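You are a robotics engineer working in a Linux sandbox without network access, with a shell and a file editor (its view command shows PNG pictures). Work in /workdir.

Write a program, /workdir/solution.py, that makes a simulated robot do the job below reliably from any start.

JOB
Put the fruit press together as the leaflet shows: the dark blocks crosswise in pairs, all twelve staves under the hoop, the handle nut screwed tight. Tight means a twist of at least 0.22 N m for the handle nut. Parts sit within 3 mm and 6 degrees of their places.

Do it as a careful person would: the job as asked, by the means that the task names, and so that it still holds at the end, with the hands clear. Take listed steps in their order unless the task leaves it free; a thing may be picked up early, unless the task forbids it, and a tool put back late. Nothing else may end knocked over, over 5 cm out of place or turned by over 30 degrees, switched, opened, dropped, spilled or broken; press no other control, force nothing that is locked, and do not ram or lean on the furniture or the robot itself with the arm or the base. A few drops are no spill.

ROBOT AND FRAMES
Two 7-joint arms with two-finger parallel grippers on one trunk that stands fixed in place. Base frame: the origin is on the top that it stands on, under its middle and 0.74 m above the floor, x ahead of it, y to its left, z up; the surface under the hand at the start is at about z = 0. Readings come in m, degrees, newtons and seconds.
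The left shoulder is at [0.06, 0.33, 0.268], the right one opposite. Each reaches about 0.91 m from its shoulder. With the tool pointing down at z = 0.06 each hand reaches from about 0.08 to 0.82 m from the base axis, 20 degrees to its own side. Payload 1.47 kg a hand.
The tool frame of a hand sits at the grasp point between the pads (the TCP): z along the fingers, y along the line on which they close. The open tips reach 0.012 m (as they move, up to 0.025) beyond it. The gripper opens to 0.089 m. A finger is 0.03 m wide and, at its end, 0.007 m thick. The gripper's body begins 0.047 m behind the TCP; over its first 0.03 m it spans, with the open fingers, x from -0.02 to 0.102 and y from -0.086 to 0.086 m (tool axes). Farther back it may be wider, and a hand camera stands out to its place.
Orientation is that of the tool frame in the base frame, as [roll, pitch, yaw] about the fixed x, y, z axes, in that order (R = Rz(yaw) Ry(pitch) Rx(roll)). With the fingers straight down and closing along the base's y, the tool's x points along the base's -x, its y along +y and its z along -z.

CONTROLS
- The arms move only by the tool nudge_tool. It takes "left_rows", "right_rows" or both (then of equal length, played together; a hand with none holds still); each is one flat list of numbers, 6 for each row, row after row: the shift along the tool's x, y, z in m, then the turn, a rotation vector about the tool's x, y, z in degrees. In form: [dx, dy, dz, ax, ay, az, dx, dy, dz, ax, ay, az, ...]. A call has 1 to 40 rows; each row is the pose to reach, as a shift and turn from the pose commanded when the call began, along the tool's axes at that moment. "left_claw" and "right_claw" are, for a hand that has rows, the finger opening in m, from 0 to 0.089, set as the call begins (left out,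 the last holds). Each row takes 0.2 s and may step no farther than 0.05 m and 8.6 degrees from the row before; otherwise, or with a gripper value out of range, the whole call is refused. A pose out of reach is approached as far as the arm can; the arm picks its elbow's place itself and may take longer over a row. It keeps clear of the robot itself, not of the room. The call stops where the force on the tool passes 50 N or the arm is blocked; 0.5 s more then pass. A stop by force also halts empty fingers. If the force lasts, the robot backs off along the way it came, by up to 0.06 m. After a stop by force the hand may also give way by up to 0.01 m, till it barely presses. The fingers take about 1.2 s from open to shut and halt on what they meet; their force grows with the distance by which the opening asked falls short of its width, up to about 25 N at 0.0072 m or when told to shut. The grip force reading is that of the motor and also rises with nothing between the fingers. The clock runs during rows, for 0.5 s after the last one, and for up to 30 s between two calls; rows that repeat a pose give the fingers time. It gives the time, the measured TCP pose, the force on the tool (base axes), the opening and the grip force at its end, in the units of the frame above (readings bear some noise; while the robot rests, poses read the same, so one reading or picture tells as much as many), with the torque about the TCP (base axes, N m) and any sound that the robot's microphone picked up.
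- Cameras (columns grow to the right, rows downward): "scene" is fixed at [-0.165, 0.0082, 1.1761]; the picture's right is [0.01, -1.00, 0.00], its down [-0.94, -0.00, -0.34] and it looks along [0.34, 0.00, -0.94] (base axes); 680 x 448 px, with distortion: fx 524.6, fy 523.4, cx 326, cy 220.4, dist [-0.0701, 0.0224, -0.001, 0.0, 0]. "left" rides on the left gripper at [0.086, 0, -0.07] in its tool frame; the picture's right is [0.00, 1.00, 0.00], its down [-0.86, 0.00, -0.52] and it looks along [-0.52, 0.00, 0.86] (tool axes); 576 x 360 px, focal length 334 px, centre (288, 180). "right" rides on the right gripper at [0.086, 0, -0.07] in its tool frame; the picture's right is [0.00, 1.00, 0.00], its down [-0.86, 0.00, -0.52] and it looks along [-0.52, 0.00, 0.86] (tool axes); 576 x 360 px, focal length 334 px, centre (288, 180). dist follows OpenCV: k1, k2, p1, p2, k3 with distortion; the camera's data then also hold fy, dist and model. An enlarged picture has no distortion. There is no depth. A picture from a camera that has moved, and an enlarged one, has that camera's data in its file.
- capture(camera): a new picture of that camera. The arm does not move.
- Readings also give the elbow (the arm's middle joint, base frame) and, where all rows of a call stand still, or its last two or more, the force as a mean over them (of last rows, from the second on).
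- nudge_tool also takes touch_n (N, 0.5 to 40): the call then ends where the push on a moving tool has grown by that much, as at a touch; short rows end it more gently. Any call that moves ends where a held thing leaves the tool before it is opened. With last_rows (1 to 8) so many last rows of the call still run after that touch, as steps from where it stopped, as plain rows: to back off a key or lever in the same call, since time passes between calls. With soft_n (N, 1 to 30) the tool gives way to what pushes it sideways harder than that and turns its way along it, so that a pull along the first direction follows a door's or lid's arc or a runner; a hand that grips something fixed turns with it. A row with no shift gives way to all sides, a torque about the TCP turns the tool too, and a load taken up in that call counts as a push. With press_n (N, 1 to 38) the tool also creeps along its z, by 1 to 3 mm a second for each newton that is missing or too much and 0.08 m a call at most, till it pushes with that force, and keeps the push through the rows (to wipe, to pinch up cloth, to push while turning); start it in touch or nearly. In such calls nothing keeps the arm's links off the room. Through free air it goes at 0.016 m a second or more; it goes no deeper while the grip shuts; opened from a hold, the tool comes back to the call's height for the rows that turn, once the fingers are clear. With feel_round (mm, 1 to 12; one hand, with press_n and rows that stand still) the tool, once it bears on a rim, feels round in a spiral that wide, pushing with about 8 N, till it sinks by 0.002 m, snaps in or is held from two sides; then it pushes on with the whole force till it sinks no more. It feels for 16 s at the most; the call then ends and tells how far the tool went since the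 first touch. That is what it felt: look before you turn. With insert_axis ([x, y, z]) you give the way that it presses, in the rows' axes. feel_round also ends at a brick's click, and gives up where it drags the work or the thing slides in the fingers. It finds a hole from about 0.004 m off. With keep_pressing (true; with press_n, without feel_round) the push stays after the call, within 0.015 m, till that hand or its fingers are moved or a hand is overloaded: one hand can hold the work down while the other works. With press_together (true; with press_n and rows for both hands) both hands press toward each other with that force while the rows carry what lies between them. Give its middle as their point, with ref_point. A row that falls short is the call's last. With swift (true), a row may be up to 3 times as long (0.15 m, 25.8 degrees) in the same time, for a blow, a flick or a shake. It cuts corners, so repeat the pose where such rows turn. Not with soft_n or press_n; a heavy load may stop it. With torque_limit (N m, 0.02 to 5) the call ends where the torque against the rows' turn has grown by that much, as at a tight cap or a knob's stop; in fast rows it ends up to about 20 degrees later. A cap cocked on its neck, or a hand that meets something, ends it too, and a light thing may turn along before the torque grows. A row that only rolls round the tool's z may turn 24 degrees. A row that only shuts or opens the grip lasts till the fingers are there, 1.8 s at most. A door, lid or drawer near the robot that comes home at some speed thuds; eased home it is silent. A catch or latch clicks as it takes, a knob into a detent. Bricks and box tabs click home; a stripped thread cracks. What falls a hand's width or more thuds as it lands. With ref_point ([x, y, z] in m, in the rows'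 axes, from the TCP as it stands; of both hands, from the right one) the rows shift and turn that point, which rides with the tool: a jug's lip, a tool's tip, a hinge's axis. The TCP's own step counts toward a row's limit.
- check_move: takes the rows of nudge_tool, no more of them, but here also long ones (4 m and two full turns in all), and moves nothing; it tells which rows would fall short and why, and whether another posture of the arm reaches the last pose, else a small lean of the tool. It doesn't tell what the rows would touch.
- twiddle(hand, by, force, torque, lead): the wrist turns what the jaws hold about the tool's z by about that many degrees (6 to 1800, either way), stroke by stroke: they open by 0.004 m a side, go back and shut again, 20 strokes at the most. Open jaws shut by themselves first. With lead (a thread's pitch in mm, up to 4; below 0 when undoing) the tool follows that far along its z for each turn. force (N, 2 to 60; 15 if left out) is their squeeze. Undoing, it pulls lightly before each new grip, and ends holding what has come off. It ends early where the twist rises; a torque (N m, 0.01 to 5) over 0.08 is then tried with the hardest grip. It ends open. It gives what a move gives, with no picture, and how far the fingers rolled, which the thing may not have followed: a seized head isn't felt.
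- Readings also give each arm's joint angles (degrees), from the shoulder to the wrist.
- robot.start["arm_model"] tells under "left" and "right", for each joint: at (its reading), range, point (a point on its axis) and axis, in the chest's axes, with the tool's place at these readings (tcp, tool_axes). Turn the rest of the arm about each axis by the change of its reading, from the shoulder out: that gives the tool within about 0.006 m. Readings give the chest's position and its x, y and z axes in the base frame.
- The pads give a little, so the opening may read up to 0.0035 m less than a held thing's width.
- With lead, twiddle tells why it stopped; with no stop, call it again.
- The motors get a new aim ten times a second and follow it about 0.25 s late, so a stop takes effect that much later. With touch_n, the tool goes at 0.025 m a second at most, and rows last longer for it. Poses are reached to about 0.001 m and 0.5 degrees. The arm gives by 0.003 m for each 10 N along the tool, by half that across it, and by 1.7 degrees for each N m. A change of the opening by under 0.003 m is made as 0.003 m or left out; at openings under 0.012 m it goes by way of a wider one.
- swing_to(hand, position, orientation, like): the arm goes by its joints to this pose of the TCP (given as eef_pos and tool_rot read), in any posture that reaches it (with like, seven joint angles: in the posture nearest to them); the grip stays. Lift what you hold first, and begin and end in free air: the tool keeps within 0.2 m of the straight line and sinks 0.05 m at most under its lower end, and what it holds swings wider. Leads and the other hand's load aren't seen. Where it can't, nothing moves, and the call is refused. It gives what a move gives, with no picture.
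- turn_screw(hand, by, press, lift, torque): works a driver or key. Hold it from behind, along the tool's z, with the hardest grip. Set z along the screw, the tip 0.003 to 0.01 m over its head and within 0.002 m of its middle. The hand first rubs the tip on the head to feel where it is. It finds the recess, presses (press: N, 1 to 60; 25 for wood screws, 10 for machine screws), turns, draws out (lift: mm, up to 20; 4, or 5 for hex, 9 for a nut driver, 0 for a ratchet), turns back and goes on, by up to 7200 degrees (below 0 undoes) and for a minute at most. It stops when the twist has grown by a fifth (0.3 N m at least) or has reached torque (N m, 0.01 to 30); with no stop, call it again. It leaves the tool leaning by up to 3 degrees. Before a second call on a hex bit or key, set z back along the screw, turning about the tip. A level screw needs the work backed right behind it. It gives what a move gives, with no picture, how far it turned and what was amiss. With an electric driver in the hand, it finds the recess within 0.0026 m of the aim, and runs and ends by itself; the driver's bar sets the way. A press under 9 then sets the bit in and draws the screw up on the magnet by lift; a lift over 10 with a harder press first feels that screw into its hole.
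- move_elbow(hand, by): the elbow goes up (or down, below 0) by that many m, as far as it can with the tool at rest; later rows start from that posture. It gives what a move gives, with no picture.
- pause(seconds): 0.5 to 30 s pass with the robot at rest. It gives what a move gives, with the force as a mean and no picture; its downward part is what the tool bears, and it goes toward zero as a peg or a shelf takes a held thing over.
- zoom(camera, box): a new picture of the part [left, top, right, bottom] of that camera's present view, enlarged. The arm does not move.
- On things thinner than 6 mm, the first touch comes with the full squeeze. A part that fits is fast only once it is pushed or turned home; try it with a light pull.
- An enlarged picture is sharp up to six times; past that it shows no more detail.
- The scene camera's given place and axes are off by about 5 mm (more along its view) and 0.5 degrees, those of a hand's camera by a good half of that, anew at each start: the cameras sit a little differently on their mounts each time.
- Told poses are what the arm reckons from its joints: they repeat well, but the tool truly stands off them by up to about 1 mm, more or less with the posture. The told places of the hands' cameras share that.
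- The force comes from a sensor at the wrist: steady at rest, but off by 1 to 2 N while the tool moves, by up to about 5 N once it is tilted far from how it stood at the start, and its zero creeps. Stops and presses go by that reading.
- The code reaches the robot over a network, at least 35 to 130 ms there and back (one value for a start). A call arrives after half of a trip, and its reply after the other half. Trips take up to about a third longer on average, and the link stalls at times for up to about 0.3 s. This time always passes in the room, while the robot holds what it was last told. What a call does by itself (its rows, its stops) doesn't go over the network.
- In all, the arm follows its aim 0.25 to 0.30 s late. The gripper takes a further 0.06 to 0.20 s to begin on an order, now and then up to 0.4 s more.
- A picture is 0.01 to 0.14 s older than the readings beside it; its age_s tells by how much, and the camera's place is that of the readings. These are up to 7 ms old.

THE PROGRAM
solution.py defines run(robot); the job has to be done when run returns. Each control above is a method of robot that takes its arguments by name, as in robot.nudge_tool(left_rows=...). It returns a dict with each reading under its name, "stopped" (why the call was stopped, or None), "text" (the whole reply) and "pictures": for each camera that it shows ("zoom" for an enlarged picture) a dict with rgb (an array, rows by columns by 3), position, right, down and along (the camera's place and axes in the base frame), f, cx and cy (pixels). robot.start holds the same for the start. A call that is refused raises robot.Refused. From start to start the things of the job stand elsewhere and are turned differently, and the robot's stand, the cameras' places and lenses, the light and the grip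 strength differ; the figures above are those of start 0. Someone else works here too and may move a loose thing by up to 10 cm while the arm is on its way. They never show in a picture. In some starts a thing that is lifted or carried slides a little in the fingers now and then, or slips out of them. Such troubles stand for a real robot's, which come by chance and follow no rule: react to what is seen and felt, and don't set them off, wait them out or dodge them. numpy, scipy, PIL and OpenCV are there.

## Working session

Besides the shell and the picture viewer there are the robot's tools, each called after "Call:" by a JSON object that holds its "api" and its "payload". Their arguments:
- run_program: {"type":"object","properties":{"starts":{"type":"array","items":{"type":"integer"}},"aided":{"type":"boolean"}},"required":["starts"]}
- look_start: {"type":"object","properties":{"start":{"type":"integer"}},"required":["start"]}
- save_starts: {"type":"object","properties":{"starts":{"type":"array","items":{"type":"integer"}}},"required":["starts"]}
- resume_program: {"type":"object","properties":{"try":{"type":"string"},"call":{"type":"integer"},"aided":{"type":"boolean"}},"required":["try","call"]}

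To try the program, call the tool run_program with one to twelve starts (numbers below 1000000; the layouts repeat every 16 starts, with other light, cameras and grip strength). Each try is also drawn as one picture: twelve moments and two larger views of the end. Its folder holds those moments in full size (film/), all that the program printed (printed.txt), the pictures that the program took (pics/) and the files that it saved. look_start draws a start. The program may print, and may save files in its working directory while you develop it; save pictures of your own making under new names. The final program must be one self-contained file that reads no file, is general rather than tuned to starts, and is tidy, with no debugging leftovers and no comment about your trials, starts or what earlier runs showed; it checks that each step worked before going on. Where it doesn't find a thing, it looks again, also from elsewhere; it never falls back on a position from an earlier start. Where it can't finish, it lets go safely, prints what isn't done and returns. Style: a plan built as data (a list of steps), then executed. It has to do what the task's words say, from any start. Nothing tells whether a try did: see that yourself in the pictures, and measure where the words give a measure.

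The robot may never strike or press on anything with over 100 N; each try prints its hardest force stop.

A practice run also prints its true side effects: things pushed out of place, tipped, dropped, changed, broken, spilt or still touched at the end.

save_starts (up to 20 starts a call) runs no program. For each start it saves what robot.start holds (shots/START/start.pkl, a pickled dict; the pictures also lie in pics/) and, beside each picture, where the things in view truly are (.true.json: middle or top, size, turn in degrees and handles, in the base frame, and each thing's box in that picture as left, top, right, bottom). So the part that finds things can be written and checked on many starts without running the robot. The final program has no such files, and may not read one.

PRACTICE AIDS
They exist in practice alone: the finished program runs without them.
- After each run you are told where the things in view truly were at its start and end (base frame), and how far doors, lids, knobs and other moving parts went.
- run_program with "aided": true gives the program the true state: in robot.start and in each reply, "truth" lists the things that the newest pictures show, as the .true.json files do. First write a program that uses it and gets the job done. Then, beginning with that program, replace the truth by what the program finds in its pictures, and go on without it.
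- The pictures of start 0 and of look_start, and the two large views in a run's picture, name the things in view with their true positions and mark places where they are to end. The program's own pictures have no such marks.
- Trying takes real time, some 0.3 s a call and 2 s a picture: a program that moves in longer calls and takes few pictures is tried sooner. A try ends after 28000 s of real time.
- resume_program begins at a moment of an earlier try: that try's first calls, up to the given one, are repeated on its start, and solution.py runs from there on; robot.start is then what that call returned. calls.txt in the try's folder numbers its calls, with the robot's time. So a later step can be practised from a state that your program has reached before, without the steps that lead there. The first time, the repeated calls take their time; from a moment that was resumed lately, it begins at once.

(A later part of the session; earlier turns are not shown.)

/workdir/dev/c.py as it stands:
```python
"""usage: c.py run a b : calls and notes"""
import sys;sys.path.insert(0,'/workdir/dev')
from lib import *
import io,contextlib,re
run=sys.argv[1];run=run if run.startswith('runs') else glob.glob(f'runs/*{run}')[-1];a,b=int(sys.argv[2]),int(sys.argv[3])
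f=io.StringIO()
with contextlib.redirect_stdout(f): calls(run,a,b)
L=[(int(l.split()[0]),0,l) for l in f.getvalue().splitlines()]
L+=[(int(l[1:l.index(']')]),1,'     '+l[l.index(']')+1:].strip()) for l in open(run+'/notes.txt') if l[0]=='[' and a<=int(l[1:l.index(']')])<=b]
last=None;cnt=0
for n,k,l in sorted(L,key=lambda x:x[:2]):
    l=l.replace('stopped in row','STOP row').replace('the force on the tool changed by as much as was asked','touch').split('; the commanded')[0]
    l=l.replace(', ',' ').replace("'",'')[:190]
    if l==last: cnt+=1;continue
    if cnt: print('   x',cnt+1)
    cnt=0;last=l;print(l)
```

```bash
cd /workdir && sed -n 1,270p src/70_work*
```

```text
# ---------------------------------------------------------------- handling the parts

Grip = namedtuple("Grip", "pose width approach release")
Choice = namedtuple("Choice", "cost hand thing grip source goal")
IN_FINGERS = np.array((0.0004, 0.0003, 0.0006, 0.3, 0.5, 0.3))
PIVOTS = range(-12, 13, 4)
PAN_IN_PLACE = (0.002, 0.002, 0.0005, 0.15, 0.15, 0.5)
ON_SEAT = (0.002, 0.002, 0.0015, 0.5, 0.5, 2)
ON_SPINDLE = (0.001, 0.001, 0.002, 0.2, 0.2, 5)
TRIES_ASIDE = ((0, 0), (0, 0.0013), (0, -0.0013), (0.0011, 0), (-0.0011, 0))
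OVER_PRESS = 0.17
OVER_TABLE = 0.12
ATTEMPTS = 12
STROKE = 160
TIGHT = 0.4


def grip(tips, width, approach, release, heading=0.0, lean=0.0, corner=0.0):
    """A grip in a part's frame, with the finger tips (or a point aside from their middle) at a place."""
    pose = shift(*tips) @ pointing_down(heading, lean) @ shift(corner, 0, -tip_reach(width))
    return Grip(pose, width, approach, release)


GRIPS = {
    DISC: [grip((0, 0, DISC_THICKNESS + 0.0015), 0.028, 0.05, 0.042, lean=lean, corner=0.016) for lean in (40, 47)],
    BLOCK: [grip((0, 0, 0.008), 0.074, WIDE_OPEN, WIDE_OPEN, lean=lean) for lean in (12, -12)]
    + [grip((x, 0, 0.003), 0.074, WIDE_OPEN, WIDE_OPEN, lean=lean, corner=0.016 * np.sign(lean))
       for lean, x in ((28, 0.007), (-30, -0.007), (45, 0))],
    COLLAR: [grip((0, 0, 0.0112), 0.030, 0.052, 0.044)]
    + [grip((x, 0, 0.0112), 0.030, 0.052, 0.044, lean=lean, corner=0.016) for lean, x in ((30, 0.001), (45, 0))],
    STAVE: [grip((0, 0, STAVE_LENGTH - 0.026), 0.010, 0.03, 0.02, heading=90)],
    HOOP: [grip((0.069, 0, 0.004), 0.020, 0.042, 0.03, heading=heading) for heading in (90, -90)],
    NUT: [grip((0, 0, 0.012), 0.030, 0.046, 0.042, heading=90)]}
TURNING_GRIP = grip((0, 0, 0.018), 0.030, 0.046, 0.044, heading=90)
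# The nut is set down on its rim, as the fingers reach below it, and tips upright when they leave.
NUT_ON_RIM = shift(0.0135) @ turn(y=14) @ shift(-0.0135)
# Grips that bring a part to a better spot or set it upright, each list with the pose in which they leave it.
SHIFTS = {
    BLOCK: [(np.eye(4), [
        *[grip((0, y, 0.004), 0.022, 0.044, 0.04, 90, lean, 0.016 * np.sign(lean))
          for y in (0, -0.02, 0.02) for lean in (0, 25, -30, 45, -15)],
        grip((0.0053, 0, 0.0167), 0.074, WIDE_OPEN, WIDE_OPEN, lean=55),
        grip((-0.0037, 0, 0.0183), 0.074, WIDE_OPEN, WIDE_OPEN, lean=-35)])],
    STAVE: [(np.eye(4), [
        *[grip((0.0035, 0, 0.075), 0.028, 0.048, 0.046, lean=lean, corner=0.016) for lean in (-45, -36)],
        grip((0.0035, 0, 0.075), 0.028, 0.048, 0.046, 180, 56, -0.016),
        grip((0, 0.010, 0.07), 0.010, 0.03, 0.03, 90, -45, 0.016)])],
    COLLAR: [(np.eye(4), [grip((0, 0, 0.001), 0.058, 0.076, 0.074, lean=lean, corner=0.016 * np.sign(lean)) for lean in (45, -45)])],
    NUT: [(NUT_ON_RIM, [
        grip((0.0071, 0, 0.0174), 0.030, 0.046, 0.044, lean=-45, corner=0.016),
        grip((0.0071, 0, 0.0129), 0.030, 0.046, 0.044, lean=-36, corner=0.016),
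        grip((0.0065, 0, 0.0210), 0.030, 0.046, 0.044, 180, 54, -0.016)]),
        (RESTS[NUT][0], [
            *[grip((0.012, 0, 0.021), 0.030, 0.046, 0.044, heading, lean, corner) for heading, lean, corner in (
                (0, -90, 0.013), (180, 90, -0.013), (0, -115, 0), (180, 115, 0))],
            *[Grip(shift(z=HUB_HEIGHT / 2) @ turn(y=-90) @ grip((0, 0, -0.011), HUB_HEIGHT, 0, 0, heading, lean, 0.016 * np.sign(lean)).pose,
                   HUB_HEIGHT, 0.062, 0.06) for heading in (90, -90) for lean in (0, 30, -30)]])]}

# Where else a part can be pinched after a fall: a point in its frame, the axis across it and its width along that axis.
PINCHES = {
    BLOCK: [((0, y, BLOCK_HEIGHT / 2), axis, width) for y in (0, -0.025, 0.025) for axis, width in ((0, 0.022), (2, BLOCK_HEIGHT))]
    + [((0, 0, BLOCK_HEIGHT / 2), 1, 0.074)],
    STAVE: [((0, 0, z), axis, width) for z in (0.05, 0.03, 0.07, 0.012, 0.088) for axis, width in ((1, 0.028), (0, 0.010))],
    COLLAR: [((0, 0, z), axis, width) for z, width in ((0.005, 0.058), (0.015, 0.030)) for axis in (0, 1)],
    NUT: [((0, 0, z), axis, 0.030) for z in (0.02, 0.01) for axis in (1, 0)] + [((0.009, 0, HUB_HEIGHT / 2), 2, HUB_HEIGHT)]}


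def pinching_grips(thing):
    """Grips from all sides at a part's pinches that leave the fingers clear of the rest of it; the fullest first."""
    onto_axis = (turn(z=90), np.eye(4), turn(x=90))
    for depth, aside, (point, axis, width), roll, flip in product(
            (0.009, 0.003), (0, -0.013, 0.013), PINCHES.get(thing.shape, ()), range(0, 360, 15), (0, 180)):
        pose = shift(*point) @ onto_axis[axis] @ turn(y=roll) @ turn(z=flip) @ shift(aside, 0, depth - tip_reach(width))
        if tilt_of(thing.pose @ pose) > 120:
            balls = gripper_balls(width + 0.002)
            if thing.gaps(carry(thing.pose @ pose, balls[:, :3]), balls[:, 3]).min() > 0:
                yield from (Grip(pose, width, width + play, width + play) for play in (0.015, 0.008))


def turned_about(spot, rest=np.eye(4)):
    return [spot @ turn(z=angle) @ rest for angle in range(0, 360, 45)]


def find_in_fingers(thing, view, others, pivots):
    """The pose of a held part. It counts as having sunk or pivoted only where its edges across the fingers show that."""
    def fit(pose, freedom):
        return refit(Thing(thing.shape, pose), [view], freedom * IN_FINGERS, (0.002, 0.001, 0.0006), others, view.tool).pose

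    def worth(pose):
        outline = view.outline(Thing(thing.shape, pose), others)
        weights = 0.03 + (outline.directions @ view.tool[:3, 1]) ** 2
        contrasts = view.nearest_edges(outline, 0.002 / view.pixel_size(thing.middle)).contrasts if len(weights) else []
        x, _, z, _, angle, _ = twist_of(inverse(view.tool) @ pose @ inverse(thing.pose) @ view.tool)
        return weights @ contrasts / (weights.sum() + 1) - 0.03 * np.sqrt(abs(angle) / 2) - 0.05 * np.sqrt(np.hypot(x, z) / 0.004)

    depth = thing.skin[:, 2].max() - view.fingers.skin[:, 2].min()
    best = max((fit(raised(thing.pose, -sunk), 1) for sunk in np.arange(-0.003, max(depth, 0.003), 0.003)), key=worth)
    pivoted = [fit(raised(view.tool @ turn(y=angle) @ inverse(view.tool) @ best, -sunk), 3)
               for angle in pivots for sunk in (-0.003, 0, 0.003)]
    return max([best] + pivoted, key=worth)


class Worker:
    """Takes parts up and puts them in their places."""

    def __init__(self, robot):
        self.rig = Rig(robot)
        self.room = Room(self.rig)
        self.choice = None
        self.setbacks = Counter()

    def approach(self, hand, start, pose, opening, spare=()):
        """The route by which the tool comes straight from start to a pose and rises again, if there is room for it."""
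        rig, balls = self.rig, gripper_balls(opening)
        way = [pose + (start - pose) * part for part in (0, 0.25, 0.6, 1)] + [raised(pose, 0.03)]
        if tilt_of(pose) < 120 or any(rig.hand_gap(stop, opening, spare) < 0 for stop in way):
            return None
        route = rig.route(hand, [start, pose, raised(pose, 0.1)], self.room.parking[rig.other(hand)].posture)
        gap = min(thing.gaps(carry(pose, balls[:, :3]), balls[:, 3]).min() for thing in rig.things if thing not in spare)
        return route and route._replace(cost=route.cost + 30 * max(0, 0.015 - gap))

    def route_to_take(self, hand, thing, hold, source):
        pose = source @ hold.pose
        return self.approach(hand, pose @ shift(z=-0.09), pose, hold.approach, [thing])

    def route_to_put(self, hand, thing, hold, goal, over):
        pose = goal @ hold.pose
        return self.approach(hand, raised(pose, over - goal[2, 3]), pose, hold.release, [thing])

    def choose(self, things, grips, goals, over):
        """The cheapest choice of hand, part, grip and goal, or None; the part comes down from the height over."""
        def best(options):
            return min(((route.cost + extra, *rest) for route, extra, *rest in options if route),
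                       key=lambda option: option[0], default=None)

        choices = []
        for (rank, hold), hand in product(enumerate(grips), HANDS):
            extra = 0.1 * rank + 0.4 * (hand != self.room.at_work)
            if all(choice.cost > extra + 0.5 for choice in choices):
                start = best((self.route_to_take(hand, thing, hold, pose), self.setbacks[hand, thing, id(hold)], thing, pose)
                             for thing in things for pose in alike(thing.shape, thing.pose))
                end = start and best((self.route_to_put(hand, start[1], hold, goal, over), 0, goal) for goal in goals)
                if end:
                    choices.append(Choice(start[0] + end[0] + extra, hand, start[1], hold, start[2], end[1]))
        return min(choices, key=lambda choice: choice.cost, default=None)

    def examine(self, hand, thing):
        """Look at a thing from where the hand is and correct its pose."""
        group = self.room.group_of(thing)
        whole = joined(group)
        view = self.rig.picture(hand, whole.middle, whole.shape.radius + 0.015)
        up, rolls = np.abs(whole.pose[2, :3]), thing.shape is NUT
        spread = np.r_[0.003 - 0.0027 * up, 0.3 + 2.7 * up + (0, 0, 5 * rolls)]
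        match = best_fit(whole, [view], spread, FROM_NEAR, self.rig.in_sight(*group), whole.pose)
        note("examine", thing.shape.name, show(inverse(whole.pose) @ match.pose), np.round(match[1:], 2))
        if not believable(match, share=0.2, colour=0.4):
            raise Trouble(f"the {thing.shape.name} is not where it was")
        self.room.move_group(group, match.pose)

    def close_on(self, hand, thing, hold):
        width = self.rig.claw(hand, 0)
        if not -0.005 < width - hold.width < 0.003:
            raise Trouble(f"the fingers missed the {thing.shape.name}")
        return width

    def pick(self, choice):
        rig, hand, thing, hold = self.rig, choice.hand, choice.thing, choice.grip
        self.choice, thing.pose = choice, choice.source
        self.room.call_on(hand)
        if abs(rig.opening(hand) - hold.approach) > 0.004:
            rig.claw(hand, hold.approach)
        rig.travel(self.route_to_take(hand, thing, hold, thing.pose))
        self.examine(hand, thing)
        pose = thing.pose @ hold.pose
        rig.glide(hand, pose @ shift(z=-0.045))
        rig.glide(hand, pose, step=0.005, touch_n=8)
        self.examine(hand, thing)
        width = self.close_on(hand, thing, hold)
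        in_hand = inverse(rig.pose(hand)) @ thing.pose
        rig.load[hand] = Load(thing, shift(y=(inverse(hold.pose) - in_hand)[1, 3]) @ in_hand, width)
        rig.things.remove(thing)
        rig.glide(hand, raised(pose, 0.025), step=0.008)
        rig.glide(hand, raised(pose, 0.13))

    def look_at_load(self, hand):
        """See how the held part sits in the fingers. Against the press, a pivot of a plain piece of wood can't be told."""
        rig, load = self.rig, self.rig.load[hand]
        view, thing = rig.picture(hand), load.thing
        pivots = () if thing.shape in (STAVE, BLOCK) and self.room.in_pan(thing) else PIVOTS
        thing.pose = find_in_fingers(thing, view, rig.things, pivots)
        note("in hand", show(inverse(view.tool @ load.in_hand) @ thing.pose), np.round(judge(thing, [view], rig.things)[1:], 2), off(thing))
        rig.load[hand] = load._replace(in_hand=inverse(view.tool) @ thing.pose)
        return view

    def pan_in(self, view):
        """The pan's pose as this view has it, or None if it doesn't show there. Under the hoop its spindle shows best."""
        room = self.room
        shape, least = (SPINDLE, 0.72) if any(thing.shape is HOOP for thing in room.seated) else (PAN, 0.48)
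        match = refit(Thing(shape, room.pan.pose), [view], PAN_IN_PLACE, (0.003, 0.002, 0.001, 0.001), self.rig.in_sight(room.pan))
        note("pan", show(inverse(room.pan.pose) @ match.pose), np.round(match[1:], 2))
        if match.edges < least or match.share < 0.05:
            return None
        room.move_pan(levelled(match.pose))
        return match.pose

    def aim(self, choice, seat):
        """From over the press, where the held part's seat is. The disc and the nut are held aside for that."""
        rig, room, hand, thing = self.rig, self.room, choice.hand, choice.thing
        for _ in range(2):
            room.call_on(hand)
            route = self.route_to_put(hand, thing, choice.grip, room.pan.pose @ seat, OVER_PRESS)
            rig.travel(route)
            if thing.shape in (DISC, NUT):
                across = route.poses[0][:3, 1]
                rig.glide(hand, shift(*0.045 * np.cross(across, (0, 0, 1)) + 0.02 * across) @ route.poses[0])
            view = self.look_at_load(hand)
            if judge(thing, [view], rig.things).edges < 0.55:
                raise Trouble(f"the {thing.shape.name} has turned in the fingers")
            pan = self.pan_in(view)
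            if pan is not None:
                return pan @ seat
            room.seek_press(hand)
        raise Trouble("the pan does not show")

    def lower(self, hand, goal, clear):
        """Let the held part down to a pose by touch, and tell whether it got there.

        Above the height clear it should meet nothing. Where it catches below that, it is lifted and tried a little aside.
        """
        def tool_at(height, aside=(0, 0)):
            return raised(goal @ shift(*aside), height - goal[2, 3]) @ inverse(rig.load[hand].in_hand)

        def short():
            return rig.load[hand].thing.pose[2, 3] - goal[2, 3]

        rig = self.rig
        if rig.slide(hand, tool_at(clear), step=0.005, touch_n=4):
            self.look_at_load(hand)
            if rig.slide(hand, tool_at(clear), step=0.003, touch_n=4):
                return False
        for aside in TRIES_ASIDE:
            rig.settle(hand, tool_at(clear, aside))
            for step, push in ((0.004, 5), (0.002, 7), (0.002, 9))[:2 if any(aside) else 3]:
                rig.slide(hand, tool_at(goal[2, 3] - 0.005, aside), step=step, touch_n=push)
                note("lower", show(inverse(goal) @ rig.load[hand].thing.pose), rig.force(hand), aside)
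                if short() > 0.003:
                    self.look_at_load(hand)
                if short() < 0.003:
                    return True
            if short() < 0.004:
                return True
        return False

    def let_go(self, hand, opening):
        rig, load = self.rig, self.rig.load[hand]
        load.thing.pose, rig.load[hand] = rig.pose(hand) @ load.in_hand, None
        rig.things.append(load.thing)
        rig.claw(hand, opening)

    def rise(self, hand, height=0.17):
        """Go straight up till the whole gripper, with what it holds, is at least that high."""
        rig, load = self.rig, self.rig.load[hand]
        points = [carry(rig.pose(hand), gripper_balls(rig.opening(hand))[:, :3])]
        points += [load.thing.skin] if load else []
        lowest = np.vstack(points)[:, 2].min()
        if lowest < height:
            rig.slide(hand, raised(rig.pose(hand), height - lowest))

    def set_down(self, choice):
        """Put the held part on the table. The nut is let down from its rim by drawing the fingers aside."""
```

```bash
cd /workdir && sed -n 271,500p src/70_work*; cat src/80_plan*
```

```text
        rig, hand, hold, goal = self.rig, choice.hand, choice.grip, choice.goal
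        rig.travel(self.route_to_put(hand, choice.thing, hold, goal, OVER_TABLE))
        self.look_at_load(hand)
        self.lower(hand, goal, goal[2, 3] + 0.012)
        self.let_go(hand, hold.release)
        choice.thing.pose = goal
        if choice.thing.shape is NUT and 5 < tilt_of(goal) < 30:
            choice.thing.pose = levelled(goal)
            rig.slide(hand, shift(*levelled(goal)[:3, :3] @ (-0.016, 0, 0.002)) @ rig.pose(hand), step=0.002)
        rig.slide(hand, rig.pose(hand) @ shift(z=-0.04), step=0.01)
        self.rise(hand)

    def within_reach(self, thing, grips, pose):
        return any(self.route_to_take(hand, thing, hold, source) for hold in grips for source in alike(thing.shape, pose) for hand in HANDS)

    def leads_on(self, thing, pose):
        """Whether a part that is left in a pose can be taken from there, for the press or to be set upright."""
        if tilt_of(pose) < 30:
            return self.within_reach(thing, GRIPS[thing.shape], levelled(pose))
        return any(self.within_reach(thing, grips, pose) for _, grips in SHIFTS.get(thing.shape, [])[:1])

    def ways_to_shift(self, things):
        """Parts, each with a pose to leave it in and grips for that: first the usual ones, then any that have room."""
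        rig, shape = self.rig, things[0].shape
        for (rest, grips), thing in product(SHIFTS.get(shape, []) + [(np.eye(4), GRIPS[shape])], things):
            yield thing, rest, grips
        for thing in things:
            roomy = [hold for hold in pinching_grips(thing) if rig.hand_gap(thing.pose @ hold.pose, hold.approach, [thing]) > 0]
            for rest in (way for rest in RESTS.get(shape, ()) for way in alike(shape, rest, 90)):
                yield thing, rest, [hold for hold in roomy if tilt_of(rest @ hold.pose) > 120
                                    and rig.hand_gap(rest @ hold.pose, hold.release, rig.things) > 0][:16]

    def shift_part(self, things):
        """Bring one of the things to a free spot and, if that can be done, upright. Tell whether there was a way."""
        for thing, rest, grips in self.ways_to_shift(things):
            for spot in self.room.free_spots(thing) if self.within_reach(thing, grips, thing.pose) else ():
                goals = [goal for goal in turned_about(spot, rest) if self.leads_on(thing, goal)]
                choice = self.choose([thing], grips, goals, OVER_TABLE)
                if choice:
                    note("== shift", thing.shape.name, choice.hand, round(choice.cost, 2), [hold is choice.grip for hold in grips].index(True), len(grips), show(choice.grip.pose), show(choice.goal))
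                    self.pick(choice)
                    self.set_down(choice)
                    return True
        return False

    def insert(self, choice, seat, mouth):
        """Put the held part on its seat in the press; it first meets something at the height mouth."""
        rig, hand, thing = self.rig, choice.hand, choice.thing
        goal = self.aim(choice, seat)
        over = raised(goal, OVER_PRESS - 0.003 - goal[2, 3])
        rig.settle(hand, over @ inverse(rig.load[hand].in_hand))
        if apart(rig.load[hand].in_hand, inverse(choice.grip.pose))[1] > 6:
            self.look_at_load(hand)
            rig.settle(hand, over @ inverse(rig.load[hand].in_hand))
        if not self.lower(hand, goal, mouth + 0.005):
            raise Trouble(f"the {thing.shape.name} does not go down to its seat")
        self.let_go(hand, choice.grip.release)
        thing.pose = self.room.pan.pose @ seat
        self.rise(hand)

    def check_seat(self, hand, thing, seat):
        """Make sure that a part lies on its seat, with a closer look if the first leaves a doubt."""
        rig, room = self.rig, self.room
        for closer in (False, True):
            view = room.look(hand, thing.middle, 0.26, elevations=(65, 80), radius=0.11) if closer else rig.picture(hand)
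            pan = self.pan_in(view)
            goal = (room.pan.pose if pan is None else pan) @ seat
            match = refit(Thing(thing.shape, goal), [view], ON_SEAT, FROM_NEAR, rig.in_sight(thing))
            miss = twist_of(inverse(goal) @ match.pose)
            note("placed", show(pose_of(miss)), np.round(match[1:], 2), off(thing, goal))
            if believable(match, share=0.15) and np.linalg.norm(miss[:3]) < 0.002 + 0.0004 * closer and np.linalg.norm(miss[3:]) < 4:
                thing.pose, room.seated[thing] = room.pan.pose @ seat, seat
                return
        thing.pose = match.pose if believable(match, share=0.15) else thing.pose
        raise Trouble(f"the {thing.shape.name} is off its seat")

    def free_hand(self):
        """Put what the hand still holds on the table, and get the hand out from among the things."""
        rig, choice = self.rig, self.choice
        hand, thing = choice.hand, choice.thing
        if rig.load[hand]:
            self.rise(hand)
            goals = [choice.goal] if choice.goal[2, 3] < FLOOR / 2 + 0.005 else []
            goals += [goal for spot in self.room.free_spots(thing) for goal in turned_about(spot)]
            handy = (goal for goal in goals if self.route_to_put(hand, thing, choice.grip, goal, OVER_TABLE) and self.leads_on(thing, goal))
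            self.set_down(choice._replace(goal=next(handy, choice.source)))
        elif rig.opening(hand) < choice.grip.release - 0.004:
            rig.claw(hand, choice.grip.release)
        self.rise(hand)

    def persist(self, work, *arguments):
        """Do a piece of work till it tells that it is done; after trouble, find the part again first."""
        lost, last = False, "it took too many moves"
        for _ in range(ATTEMPTS):
            try:
                if lost:
                    self.free_hand()
                    self.room.seek(self.choice.hand, self.choice.thing, [self.choice.source, self.choice.goal])
                    lost = False
                if work(*arguments):
                    return
            except Hopeless:
                raise
            except Trouble as trouble:
                note("TROUBLE", trouble)
                lost, last = self.choice is not None, trouble
                if lost:
                    self.setbacks[self.choice.hand, self.choice.thing, id(self.choice.grip)] += 0.4
        raise Trouble(last)

    def try_to_fit(self, shape, seats, mouth, count):
        """Seat one more part, or bring one nearer to that. Parts that lie askew or in the pan come first."""
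        room, self.choice = self.room, None
        free = [seat for seat in seats if not room.on_seat(shape, seat)]
        goals = [room.pan.pose @ seat @ turn(z=angle) for seat in free
                 for angle in range(0, 360, 30 if shape is NUT else shape.period or 30)]
        strays = [thing for thing in room.loose(shape) if room.in_pan(thing) or 8 < tilt_of(thing.pose) < 172]
        for things in filter(None, (strays, [thing for thing in room.loose(shape) if thing not in strays])):
            choice = self.choose(things, GRIPS[shape], goals, OVER_PRESS)
            if choice:
                note("==", shape.name, choice.hand, round(choice.cost, 2), [hold is choice.grip for hold in GRIPS[shape]].index(True))
                seat = inverse(room.pan.pose) @ choice.goal
                self.pick(choice)
                self.insert(choice, seat, mouth)
                self.check_seat(choice.hand, choice.thing, seat)
                return len(seats) - len(free) + 1 >= count
            if self.shift_part(things):
                return False
        raise Hopeless(f"no hand can get at the {shape.name}")

    def fit(self, shape, seats, mouth, count):
        """Put parts of a shape on the seats till so many of them are taken."""
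        self.persist(self.try_to_fit, shape, seats, mouth, count)

    def look_at_nut(self, hand, nut):
        """Find how high the nut stands on the spindle and where its handle points, and give that height."""
        rig, room = self.rig, self.room
        view = rig.picture(hand)
        match = max((refit(Thing(NUT, nut.pose @ turn(z=angle)), [view], ON_SPINDLE, FROM_NEAR, rig.in_sight(nut))
                     for angle in range(0, 180, 10)), key=merit)
        note("nut", show(inverse(nut.pose) @ match.pose), np.round(match[1:], 2), round(match.pose[2, 3], 4))
        if not believable(match, colour=0.4):
            raise Trouble("the nut does not show on the spindle")
        room.seated[nut] = shift(z=match.pose[2, 3]) @ turn(z=heading_of(match.pose) - heading_of(room.pan.pose))
        room.move_pan(shift(*match.pose[:2, 3]) @ turn(z=heading_of(room.pan.pose)))
        return match.pose[2, 3]

    def turn_nut(self, hand, nut, angle):
        """Grip the nut anew and turn it clockwise by an angle, or till it resists. Give the twist that it then bears."""
        def roll(angles, **options):
            rows = [(0.0, 0.0, 0.0, 0.0, 0.0, part) for part in angles]
            return rig.command("nudge_tool", **{hand + "_rows": np.ravel(rows).tolist()}, **options)

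        rig, hold = self.rig, TURNING_GRIP
        starts = [pose @ hold.pose for pose in alike(NUT, nut.pose)]
        route = cheapest(rig.route(hand, [raised(start, 0.055)] + [start @ turn(z=part) for part in spaced(0, angle, 45)])
                         for start in starts)
        rig.travel(route)
        rig.glide(hand, route.poses[1], step=0.005, touch_n=8)
        unloaded = rig.state[hand + "_torque"][2]
        self.close_on(hand, nut, hold)
        twist = 0.0
        if roll([*spaced(0, angle, 6), angle], press_n=4, torque_limit=TIGHT)["stopped"] and angle > 0:
            for _ in range(15):
                twist = roll([1, 2, 2, 2, 2])[hand + "_torque"][2] - unloaded
                note("twist", round(twist, 2))
                if twist > TIGHT:
                    break
        note("stroke", rig.force(hand), rig.posture(hand)[6])
        self.room.seated[nut] = shift(z=-THREAD_PITCH * angle / 360 * (twist == 0)) @ self.room.seated[nut]
        self.room.move_pan(self.room.pan.pose)
        rig.claw(hand, hold.release)
        rig.glide(hand, raised(rig.pose(hand), 0.055))
        return twist

    def try_to_tighten(self, height):
        """A nut that binds above that height is eased back before it is turned on."""
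        hand, nut, twist = self.choice.hand, self.choice.thing, 0.0
        for _ in range(20):
            if self.look_at_nut(hand, nut) < height + 0.004 and twist > TIGHT:
                print(f"The handle nut is down and bore a twist of {twist:.2f} N m.")
                return True
            twist = self.turn_nut(hand, nut, -STROKE if twist > TIGHT else STROKE)
        raise Trouble("the nut does not come tight")

    def tighten(self, height):
        """Screw the nut, which was just put on, down to a height."""
        self.persist(self.try_to_tighten, height)

    def take_stock(self):
        self.room.take_stock()

    def stand_clear(self):
        for route in self.room.parking.values():
            self.rig.travel(route)

    def give_up(self):
        """Leave nothing in the fingers and the hands clear, as far as that can be done."""
        def lay_down():
            for hand, load in self.rig.load.items():
                if load:
                    self.rig.slide(hand, raised(self.rig.pose(hand), -self.rig.pose(hand)[2, 3]), touch_n=5)
                    self.let_go(hand, self.choice.grip.release)
                    self.rise(hand)

        for remedy in (self.free_hand, lay_down, self.stand_clear)[0 if self.choice else 2:]:
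            try:
                remedy()
            except Trouble as trouble:
                print(f"While letting go: {trouble}.")


# ---------------------------------------------------------------- the job

Step = namedtuple("Step", "text action arguments")


def build_plan():
    """The steps in the leaflet's order. Seats are poses in the pan's frame, whose x points along the spout."""
    def fit(text, shape, seats, mouth):
        return [Step(text if len(seats) == 1 else f"{text} ({count} of {len(seats)})", Worker.fit, (shape, seats, mouth, count))
                for count in range(1, len(seats) + 1)]

    def pair(heading, height):
        return [turn(z=heading) @ shift(side * BLOCK_OFFSET, 0, height) for side in (-1, 1)]

    lower_pair = FLOOR + DISC_THICKNESS
    upper_pair = lower_pair + BLOCK_HEIGHT
    collar = upper_pair + BLOCK_HEIGHT
    slots = [turn(z=angle) @ shift(SLOT_RADIUS, 0, FLOOR) for angle in range(0, 360, 30)]
    stave_tops = FLOOR + STAVE_LENGTH
    return [
        Step("find the pan and the parts", Worker.take_stock, ()),
        *fit("put the oak disc on the spindle", DISC, [shift(z=FLOOR)], SPINDLE_TOP),
        *fit("lay a dark block on the disc", BLOCK, pair(0, lower_pair), lower_pair + 0.01),
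        *fit("lay a dark block crosswise on the first pair", BLOCK, pair(90, upper_pair), upper_pair + 0.01),
        *fit("put the red collar on the spindle", COLLAR, [shift(z=collar)], SPINDLE_TOP),
        *fit("stand a stave in its slot", STAVE, slots, RIB_TOP + 0.0015),
        *fit("put the hoop over the staves", HOOP, [shift(z=stave_tops - HOOP_DEPTH)], stave_tops + 0.002),
        *fit("set the handle nut on the spindle", NUT, [shift(z=THREAD_START)], SPINDLE_TOP),
        Step("screw the handle nut tight", Worker.tighten, (collar + COLLAR_HEIGHT,)),
        Step("take the hands clear", Worker.stand_clear, ())]


def run(robot):
    worker, plan = Worker(robot), build_plan()
    for index, step in enumerate(plan):
        note("STEP", index, step.text, checkpoint(worker, index))
        try:
            step.action(worker, *step.arguments)
        except Trouble as trouble:
            print(f"Could not {step.text}: {trouble}.")
            worker.give_up()
            print("Not done: " + "; ".join(left.text for left in plan[index:]) + ".")
            return
    print("The press is put together.")
```

```bash
cd /workdir && cat dev/full.sh dev/mk.sh dev/dropb.sh dev/note.py dev/state.py dev/rec.py; cat tmp/t5.py; nproc
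```

```text
#!/bin/bash
cd /workdir; dev/mk.sh src/[1-8]* dev/note.py dev/state.py dev/rec.py
#!/bin/bash
# usage: mk.sh files... (relative to /workdir)
cd /workdir; cat "$@" > solution.py; python3 -m py_compile solution.py
#!/bin/bash
# usage: dropb.sh "python settings"
cd /workdir; echo "$1" > tmp/dropcfg.py; dev/mk.sh src/[1-8]* dev/note.py dev/state.py dev/drop.py tmp/dropcfg.py dev/rec.py
def note(*a):
    line=f"[{getattr(globals().get('REC'),'n',0)+globals().get('N0',0)}] "+' '.join(map(str,a))
    if 'REC' not in globals() or a[0] in('TROUBLE','DROP') or str(a[0]).startswith('== shift'): print(line[:90])
    if 'REC' in globals():
        with open('notes.txt','a') as f: f.write(line+'\n')
def show(p):
    t=twist_of(p); return '('+' '.join(f'{v*1000:.1f}' for v in t[:3])+' | '+' '.join(f'{v:.1f}' for v in t[3:])+')'
def off(thing,pose=None):
    tr=getattr(globals().get('REC'),'truth',None)
    if not tr: return ''
    pose=thing.pose if pose is None else pose;m=carry(pose,thing.shape.middle)
    key={'collar':'plate','disc':'disc','nut':'nut','hoop':'hoop','block':'block','stave':'oak stave','pan':'pan','rack':'rack'}[thing.shape.name]
    c=[t for t in tr if key in t['name'] and 'centre' in t]
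    if not c: return 'T?'
    t=min(c,key=lambda t:np.linalg.norm(m-t['centre']));d=pose[:3,:3].T@(m-t['centre'])*1000
    return 'T[%.1f %.1f %.1f tilt %s/%.0f]'%(*d,t.get('tilt'),min(tilt_of(pose),180-tilt_of(pose)))
import pickle as _pk
_SH={s.name:s for s in (PAN,DISC,BLOCK,COLLAR,STAVE,HOOP,NUT,RACK,LEAFLET,UNSEEN,CAMERA_POLE)}
def save_state(w,step):
    rig,room=w.rig,w.room
    st={k:v for k,v in rig.robot.start.items() if k in('arm_model','chest position')} if not hasattr(rig,'_st') else rig._st
    d=dict(step=step,st=st,things=[(t.shape.name,t.pose,room.seated.get(t)) for t in rig.things],err=rig.camera_error,tc=rig.table_colour,side=rig.side_wall,far=rig.far_wall,at=room.at_work,park={h:tuple(r) for h,r in room.parking.items()})
    _pk.dump(d,open(f'state_{step:02d}_{REC.n+globals().get("N0",0)}.pkl','wb'))
def checkpoint(w,step):
    if step: save_state(w,step)
    return round(w.rig.state['clock'])
def load_state(robot,d):
    robot.start=dict(robot.start,**d['st']);robot.start['pictures']={h:dict(rgb=np.zeros((360,576,3)),f=334.,cx=288.,cy=180.) for h in HANDS}
    w=_Worker(robot);rig=w.rig;room=w.room;rig._st=d['st'];rig.things[:]=[]
    for n,p,s in d['things']:
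        rig.things.append(Thing(_SH[n],p))
        if s is not None: room.seated[rig.things[-1]]=s
    room.pan=[t for t in rig.things if t.shape is PAN][0];rig.camera_error=d['err'];rig.table_colour=d['tc'];rig.side_wall=d['side'];rig.far_wall=d['far'];room.at_work=d['at']
    room.parking={h:Route(*r) for h,r in d['park'].items()}
    for t in room.seated:
        if t.shape is NUT: w.choice=Choice(0,room.at_work,t,GRIPS[NUT][0],t.pose,t.pose)
    return w
_Worker=Worker


# ---- development only: record every call
import pickle as _pk, time as _time, traceback as _tb
class _Rec:
    def __init__(s, r):
        s._r = r; s.start = r.start; s.Refused = r.Refused; s.n = 0; s.truth = None; s.f = open('calls.pkl', 'wb'); s._dump('start', {}, r.start)
    def _dump(s, name, k, rep):
        if isinstance(rep, dict):
            rep = dict(rep)
            if rep.get('pictures'):
                rep['pictures'] = {c: {a: (cv2.imencode('.png', b)[1].tobytes() if a == 'rgb' else b) for a, b in p.items()} for c, p in rep['pictures'].items()}
        _pk.dump((name, k, rep), s.f); s.f.flush()
    def __getattr__(s, name):
        def call(**k):
            try: rep = getattr(s._r, name)(**k)
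            except s._r.Refused as e:
                s._dump(name, k, str(e)); raise
            s.n += 1; s._dump(name, k, rep); s.truth = rep.get('truth'); return rep
        return call
_run = run
def run(robot):
    global REC
    np.set_printoptions(precision=4, suppress=True, linewidth=200)
    REC = _Rec(robot); t = _time.time(); c = _time.process_time()
    try: _run(REC)
    except Exception: print(_tb.format_exc()[-1500:])
    print('calls', REC.n, 'real', round(_time.time() - t), 'cpu', round(_time.process_time() - c))
import sys;sys.path.insert(0,'/workdir/dev')
from lib import *
def note(*a): print(*a)
source(globals())
rows=[];texts={}
for run in sorted(glob.glob('runs/02[1-6]*')):
    prev=None;n=0;rec=record(run);rig=Rig(Stub(decode(rec[0][2])));last=None
    for name,k,rep in rec:
        if not isinstance(rep,dict):
            if name=='swing_to': texts.setdefault('REFUSED '+rep,[]).append((run,n))
            continue
        if name=='swing_to':
            h=k['hand'];q=np.array(rep[h+'_joint angles']);q0=np.array(prev[h+'_joint angles'])
            rows.append(dict(run=run[5:],n=n,h=h,q0=q0,q1=q,like=np.array(k['like']),dt=rep['clock']-prev['clock'],stop=rep['stopped'],last=last,arm=rig.arms[h]))
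        for l in rep.get('text','').splitlines():
            if not l.startswith(('left_','right_','clock','chest')) and name=='swing_to': texts.setdefault(l[:70],[]).append((run[5:],n))
        if 'left_eef_pos' in rep: prev=rep
        n+=1;last=name
pickle.dump([{k:v for k,v in r.items() if k!='arm'} for r in rows],open('tmp/swings.pkl','wb'))
for t,v in texts.items(): print(len(v),t,v[:3])
r=[x for x in rows if not x['stop']]
D=np.array([np.abs(x['q1']-x['q0']).max() for x in r]);T=np.array([x['dt'] for x in r])
L=np.array([np.linalg.norm(np.diff(x['arm'].tool_poses(np.linspace(x['q0'],x['q1'],21))[:,:3,3],axis=0),axis=1).sum() for x in r])
for lo in range(0,300,15):
    m=(D>=lo)&(D<lo+15)
    if m.any(): print(lo,m.sum(),np.percentile(T[m]-D[m]/36,[0,10,50,90,100]).round(2))
2
```

```bash
cd /workdir && cat dev/lib.py; cat tmp/t3.py; python3 dev/c.py 026_start57 745 753
```

```text
"""offline helpers: load the sources, replay records"""
import pickle,glob,sys,time,os,json
import numpy as np, cv2
np.set_printoptions(precision=4,suppress=True,linewidth=200)
def source(ns,upto='99'):
    for f in sorted(glob.glob('/workdir/src/*.py')):
        if os.path.basename(f)[:2]<=upto: exec(compile(open(f).read(),f,'exec'),ns)
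def record(run):
    out=[];f=open(run+'/calls.pkl','rb')
    while True:
        try: out.append(pickle.load(f))
        except EOFError: return out
def decode(rep):
    if isinstance(rep,dict) and rep.get('pictures'):
        rep=dict(rep);rep['pictures']={c:{a:(cv2.imdecode(np.frombuffer(b,np.uint8),1) if a=='rgb' else b) for a,b in p.items()} for c,p in rep['pictures'].items()}
    return rep
class Stub:
    class Refused(Exception): pass
    def __init__(s,start): s.start=start
def views_of(ns,run,start=True):
    rec=record(run);rig=ns['Rig'](Stub(decode(rec[0][2])));vs=[]
    if start: vs=[ns['View'](rig,h,rig.robot.start['pictures'][h]) for h in('left','right')]
    for v in vs: v.n=0
    for n,(name,k,rep) in enumerate(rec[1:],1):
        if not isinstance(rep,dict): continue
        if 'left_eef_pos' in rep: rig.state=rep
        if name in('capture','zoom'):
            vs.append(ns['View'](rig,k['camera'],decode(rep)['pictures']['zoom' if name=='zoom' else k['camera']]));vs[-1].n=n
    return rig,vs
def truth(layout): return json.load(open(f'/workdir/shots/{layout%16}/pics/000_scene.true.json'))['things']
def draw(view,things,others=(),sc=1,label=''):
    im=cv2.resize(np.clip(view.rgb[:,:,::-1],0,255).astype(np.uint8),None,fx=sc,fy=sc,interpolation=cv2.INTER_CUBIC)
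    for t in things:
        o=view.outline(t,others)
        for u in (view.project(o.points)+.5)*sc:
            if 0<=u[0]<im.shape[1]-1 and 0<=u[1]<im.shape[0]-1: im[int(u[1]),int(u[0])]=(0,255,0); im[int(u[1]),int(u[0])+1]=(0,255,0)
    cv2.putText(im,label,(4,14),0,.5,(0,255,255),1)
    return im
def sheet(ims,cols,out='/workdir/tmp/a.png'):
    ims=list(ims)
    while len(ims)%cols: ims.append(ims[0]*0)
    cv2.imwrite(out,np.vstack([np.hstack(ims[i:i+cols]) for i in range(0,len(ims),cols)]))
class End(BaseException): pass
class Replay:
    """gives the recorded replies in their order"""
    class Refused(Exception): pass
    def __init__(s,run,upto=10**9):
        s.rec=record(run);s.start=decode(s.rec[0][2]);s.i=0;s.n=0;s.upto=upto
    def __getattr__(s,name):
        def call(**k):
            s.i+=1
            if s.i>=len(s.rec) or s.n>=s.upto or s.rec[s.i][0]!=name:
                print('replay ends at',s.n,'asked',name,'had',s.rec[s.i][0] if s.i<len(s.rec) else None); raise End
            if isinstance(s.rec[s.i][2],str): raise s.Refused(s.rec[s.i][2])
            s.n+=1; return decode(s.rec[s.i][2])
        return call
def calls(run,a=0,b=10**9):
    n=0
    for name,k,rep in record(run)[1:]:
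        n+=isinstance(rep,dict)
        if not a<=n<=b: continue
        if isinstance(rep,str): print(n,name,'REFUSED',rep);continue
        h=k.get('hand') or k.get('camera') or ('left' if 'left_rows' in k else 'right')
        o={a:b for a,b in k.items() if not a.endswith('rows') and a not in('position','orientation','like','hand','camera')}
        if h+'_eef_pos' in rep and name not in('capture','zoom'): print(n,name[:5],h[0],o or '',rep[h+'_eef_pos'],rep[h+'_tool_rot'],'F',rep[h+'_contact_force'],'w',rep[h+'_opening'],rep['clock'],rep['stopped'] or '')
        else: print(n,name,h[0])
class Fake:
    """kinematic stand-in"""
    class Refused(Exception): pass
    def __init__(s,ns,L):
        s.ns=ns;s.start=pickle.load(open(f'/workdir/shots/{L}/start.pkl','rb'));s.st=dict(s.start);s.n=0
    def swing_to(s,hand,position,orientation,like):
        s.st=dict(s.st);s.st[hand+'_eef_pos']=position;s.st[hand+'_tool_rot']=orientation;s.st[hand+'_joint angles']=like;s.n+=1;return s.st
    def nudge_tool(s,**k):
        from scipy.spatial.transform import Rotation as R
        s.st=dict(s.st);s.n+=1
        for h in('left','right'):
            if h+'_rows' in k:
                p0=s.rig.pose(h);q=s.rig.posture(h)[None]
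                for row in np.reshape(k[h+'_rows'],(-1,6)):
                    p=p0@s.ns['pose_of'](row);q,ok=s.rig.arms[h].solve(p,q)
                s.st[h+'_eef_pos']=p[:3,3].tolist();s.st[h+'_tool_rot']=R.from_matrix(p[:3,:3]).as_euler('xyz',degrees=True).tolist();s.st[h+'_joint angles']=q[0].tolist()
                if h+'_claw' in k: s.st[h+'_opening']=k[h+'_claw']
        return s.st
def fake_room(ns,L):
    f=Fake(ns,L);rig=ns['Rig'](f);f.rig=rig;room=ns['Room'](rig);d=pickle.load(open(f'/workdir/tmp/room{L}.pkl','rb'))
    sh={ns[k].name:ns[k] for k in'PAN DISC BLOCK COLLAR STAVE HOOP NUT RACK LEAFLET UNSEEN CAMERA_POLE'.split()}
    rig.things[:]=[ns['Thing'](sh[n],p) for n,p in d['things']];rig.side_wall=d['side'];rig.far_wall=d['far']
    room.pan=[t for t in rig.things if t.shape is ns['PAN']][0];room.find_parking()
    return rig,room
def state_of(run,n=10**9):
    fs=sorted((int(f[:-4].split('_')[-1]),f) for f in glob.glob(run+'/state_*.pkl'))
    fs=[f for k,f in fs if k<=n] or [fs[0][1]]
    return pickle.load(open(fs[-1],'rb'))
def shapes(ns): return {ns[k].name:ns[k] for k in'PAN DISC BLOCK COLLAR STAVE HOOP NUT RACK LEAFLET UNSEEN CAMERA_POLE'.split()}
def true_pose(ns,t,tool=None):
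    """pose of an upright truth thing"""
    return ns['shift'](*t['centre'])@ns['turn'](z=t['yaw'])@ns['shift'](z=-t['size'][2]/2)
def held_views(ns,run):
    """(n, view, shape name, nominal in-hand pose by truth at the grip, truth entry, things)"""
    rec=record(run);rig=ns['Rig'](Stub(decode(rec[0][2])));d=state_of(run);rig.camera_error=d['err'];rig.table_colour=d['tc']
    n=0;held={};sh=shapes(ns);last=None
    for name,k,rep in rec[1:]:
        if not isinstance(rep,dict): continue
        n+=1
        if 'left_eef_pos' in rep: rig.state=rep
        for h in('left','right'):
            if h+'_claw' in k:
                held.pop(h,None)
                if k[h+'_claw']==0 and last:
                    tool=rig.pose(h);c=[t for t in last if t['name'] in('oak stave','dark press block')]
                    t=min(c,key=lambda t:np.linalg.norm(tool[:3,3]-t['centre']),default=None)
                    if t and np.linalg.norm(tool[:3,3]-t['centre'])<.06 and min(abs(rig.opening(h)-.01),abs(rig.opening(h)-.074))<.002:
                        p=true_pose(ns,t)
                        if t['name']!='oak stave' and t['size'][0]>t['size'][1]: p=p@ns['turn'](z=90)
                        held[h]=(t['name'],np.linalg.inv(tool)@p)
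        if name in('capture','zoom'):
            last=rep.get('truth');h=k['camera']
            if h in held and last:
                v=ns['View'](rig,h,decode(rep)['pictures']['zoom' if name=='zoom' else h]);v.n=n
                t=min([t for t in last if t['name']==held[h][0]],key=lambda t:np.linalg.norm(v.tool[:3,3]-t['centre']),default=None)
                if t and np.linalg.norm(v.tool[:3,3]-t['centre'])<.08:
                    things=[ns['Thing'](sh[a],p) for a,p,s in state_of(run,n)['things'] if s is not None or a=='pan']
                    yield n,v,held[h][0].split()[-1],held[h][1],t,things
def scene_at(ns,run,n):
    """rig, room and the views of a run, with the things as the last checkpoint before call n had them"""
    rig,vs=views_of(ns,run,False);d=state_of(run,n);sh=shapes(ns);room=ns['Room'](rig);rig.things[:]=[]
    for a,p,s in d['things']:
        rig.things.append(ns['Thing'](sh[a],p))
        if s is not None: room.seated[rig.things[-1]]=s
    room.pan=[t for t in rig.things if t.shape is ns['PAN']][0];rig.camera_error=d['err'];rig.table_colour=d['tc'];rig.side_wall=d['side'];rig.far_wall=d['far']
    return rig,room,{v.n:v for v in vs}
def state_at(run,n):
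    k=0;st=None
    for name,a,rep in record(run)[1:]:
        if isinstance(rep,dict):
            k+=1
            if 'left_eef_pos' in rep: st=rep
            if k==n: return st,a
def gaps_report(ns,rig,hand,q):
    arm=rig.arms[hand];c=arm.balls(np.array([q]))[0];r=arm.radii;m=arm.ball_links>=2;out=[]
    for t in rig.things:
        g=t.gaps(c[m],r[m]);out.append((g.min(),t.shape.name,int(arm.ball_links[m][g.argmin()])))
    out+=[((c[m,2]-r[m]).min(),'table',0),((c[m,1]-r[m]-rig.side_wall).min(),'side',0),((rig.far_wall-c[m,0]-r[m]).min(),'far',0)]
    oc,orr=rig.body(rig.other(hand));g=np.linalg.norm(c[m][:,None]-oc,axis=2)-r[m][:,None]-orr;out.append((g.min(),'other',int(arm.ball_links[m][g.min(1).argmin()])))
    return [(round(float(g)*1000),n,l) for g,n,l in sorted(out)[:3]]
import sys;sys.path.insert(0,'/workdir/dev')
from lib import *
def note(*a): print(*a)
show=lambda p:str(twist_of(p).round(3));off=lambda *a:''
source(globals())
run='runs/026_start57'
rig,room,vs=scene_at(globals(),run,748)
print(rig.side_wall,rig.far_wall,[twist_of(t.pose) for t in rig.things if t.shape is LEAFLET])
for n in(748,749,750,751,752,753):
    st,a=state_at(run,n);rig.state=st;q=rig.posture('right');print(n,q,a.get('like') and np.round(a['like']),st['right_elbow'],gaps_report(globals(),rig,'right',q))
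st,a=state_at(run,748);rig.state=st;q0=rig.posture('right');q1=np.array(state_at(run,749)[1]['like'])
for f in np.linspace(0,1,11): print(round(f,1),gaps_report(globals(),rig,'right',q0+(q1-q0)*f),rig.arms['right'].tool_poses(np.array([q0+(q1-q0)*f]))[0,:3,3])
rig.state=state_at(run,749)[0];arm=rig.arms['right'];c=arm.balls(rig.posture('right')[None])[0]
for l,p,r in zip(arm.ball_links,c,arm.radii):
    if l>=3: print(l,p,r)
745 capture r
     examine nut (-0.5 -0.7 3.6 | -0.4 0.8 -3.2) [0.8  0.99 1.  ]
746 nudge r {right_claw: 0.0} [0.3711 -0.2854 0.0378] [172.6 35.9 -49.8] F [0.0 -0.5 0.2] w 0.0313 1259.4 
747 nudge r  [0.3703 -0.2857 0.0629] [172.6 35.9 -49.8] F [-0.2 -1.0 -2.8] w 0.0313 1261.0 
748 nudge r  [0.3707 -0.2865 0.1682] [173.2 35.8 -49.4] F [-0.3 -0.6 -2.5] w 0.0313 1262.8 
749 swing r  [0.3459 -0.2872 0.146] [174.7 18.0 -57.4] F [-0.4 -0.6 -2.2] w 0.0313 1264.6 stopped (right hand): the arm was blocked (forearm on something outside)
     TROUBLE the right arm was stopped: stopped (right hand): the arm was blocked (forearm on something outside)
750 nudge r  [0.3442 -0.2852 0.1502] [174.4 17.7 -56.9] F [0.1 -0.6 -2.5] w 0.0313 1265.5 STOP row 2 (right hand): the arm was blocked (forearm on something outside)
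751 swing r  [0.3439 -0.288 0.147] [174.3 13.3 -59.4] F [-0.3 -0.6 -2.2] w 0.0313 1266.9 stopped (right hand): the arm was blocked (forearm on something outside)
     TROUBLE the right arm was stopped: stopped (right hand): the arm was blocked (forearm on something outside)
752 nudge r  [0.3409 -0.2863 0.1553] [173.4 12.7 -58.9] F [-0.5 -0.4 -2.2] w 0.0313 1268.6 STOP row 3 (right hand): the arm was blocked (forearm on something outside)
753 swing r  [0.3686 -0.2748 0.1466] [179.9 -39.8 -89.7] F [-0.6 -0.3 -2.0] w 0.0313 1271.2 
```

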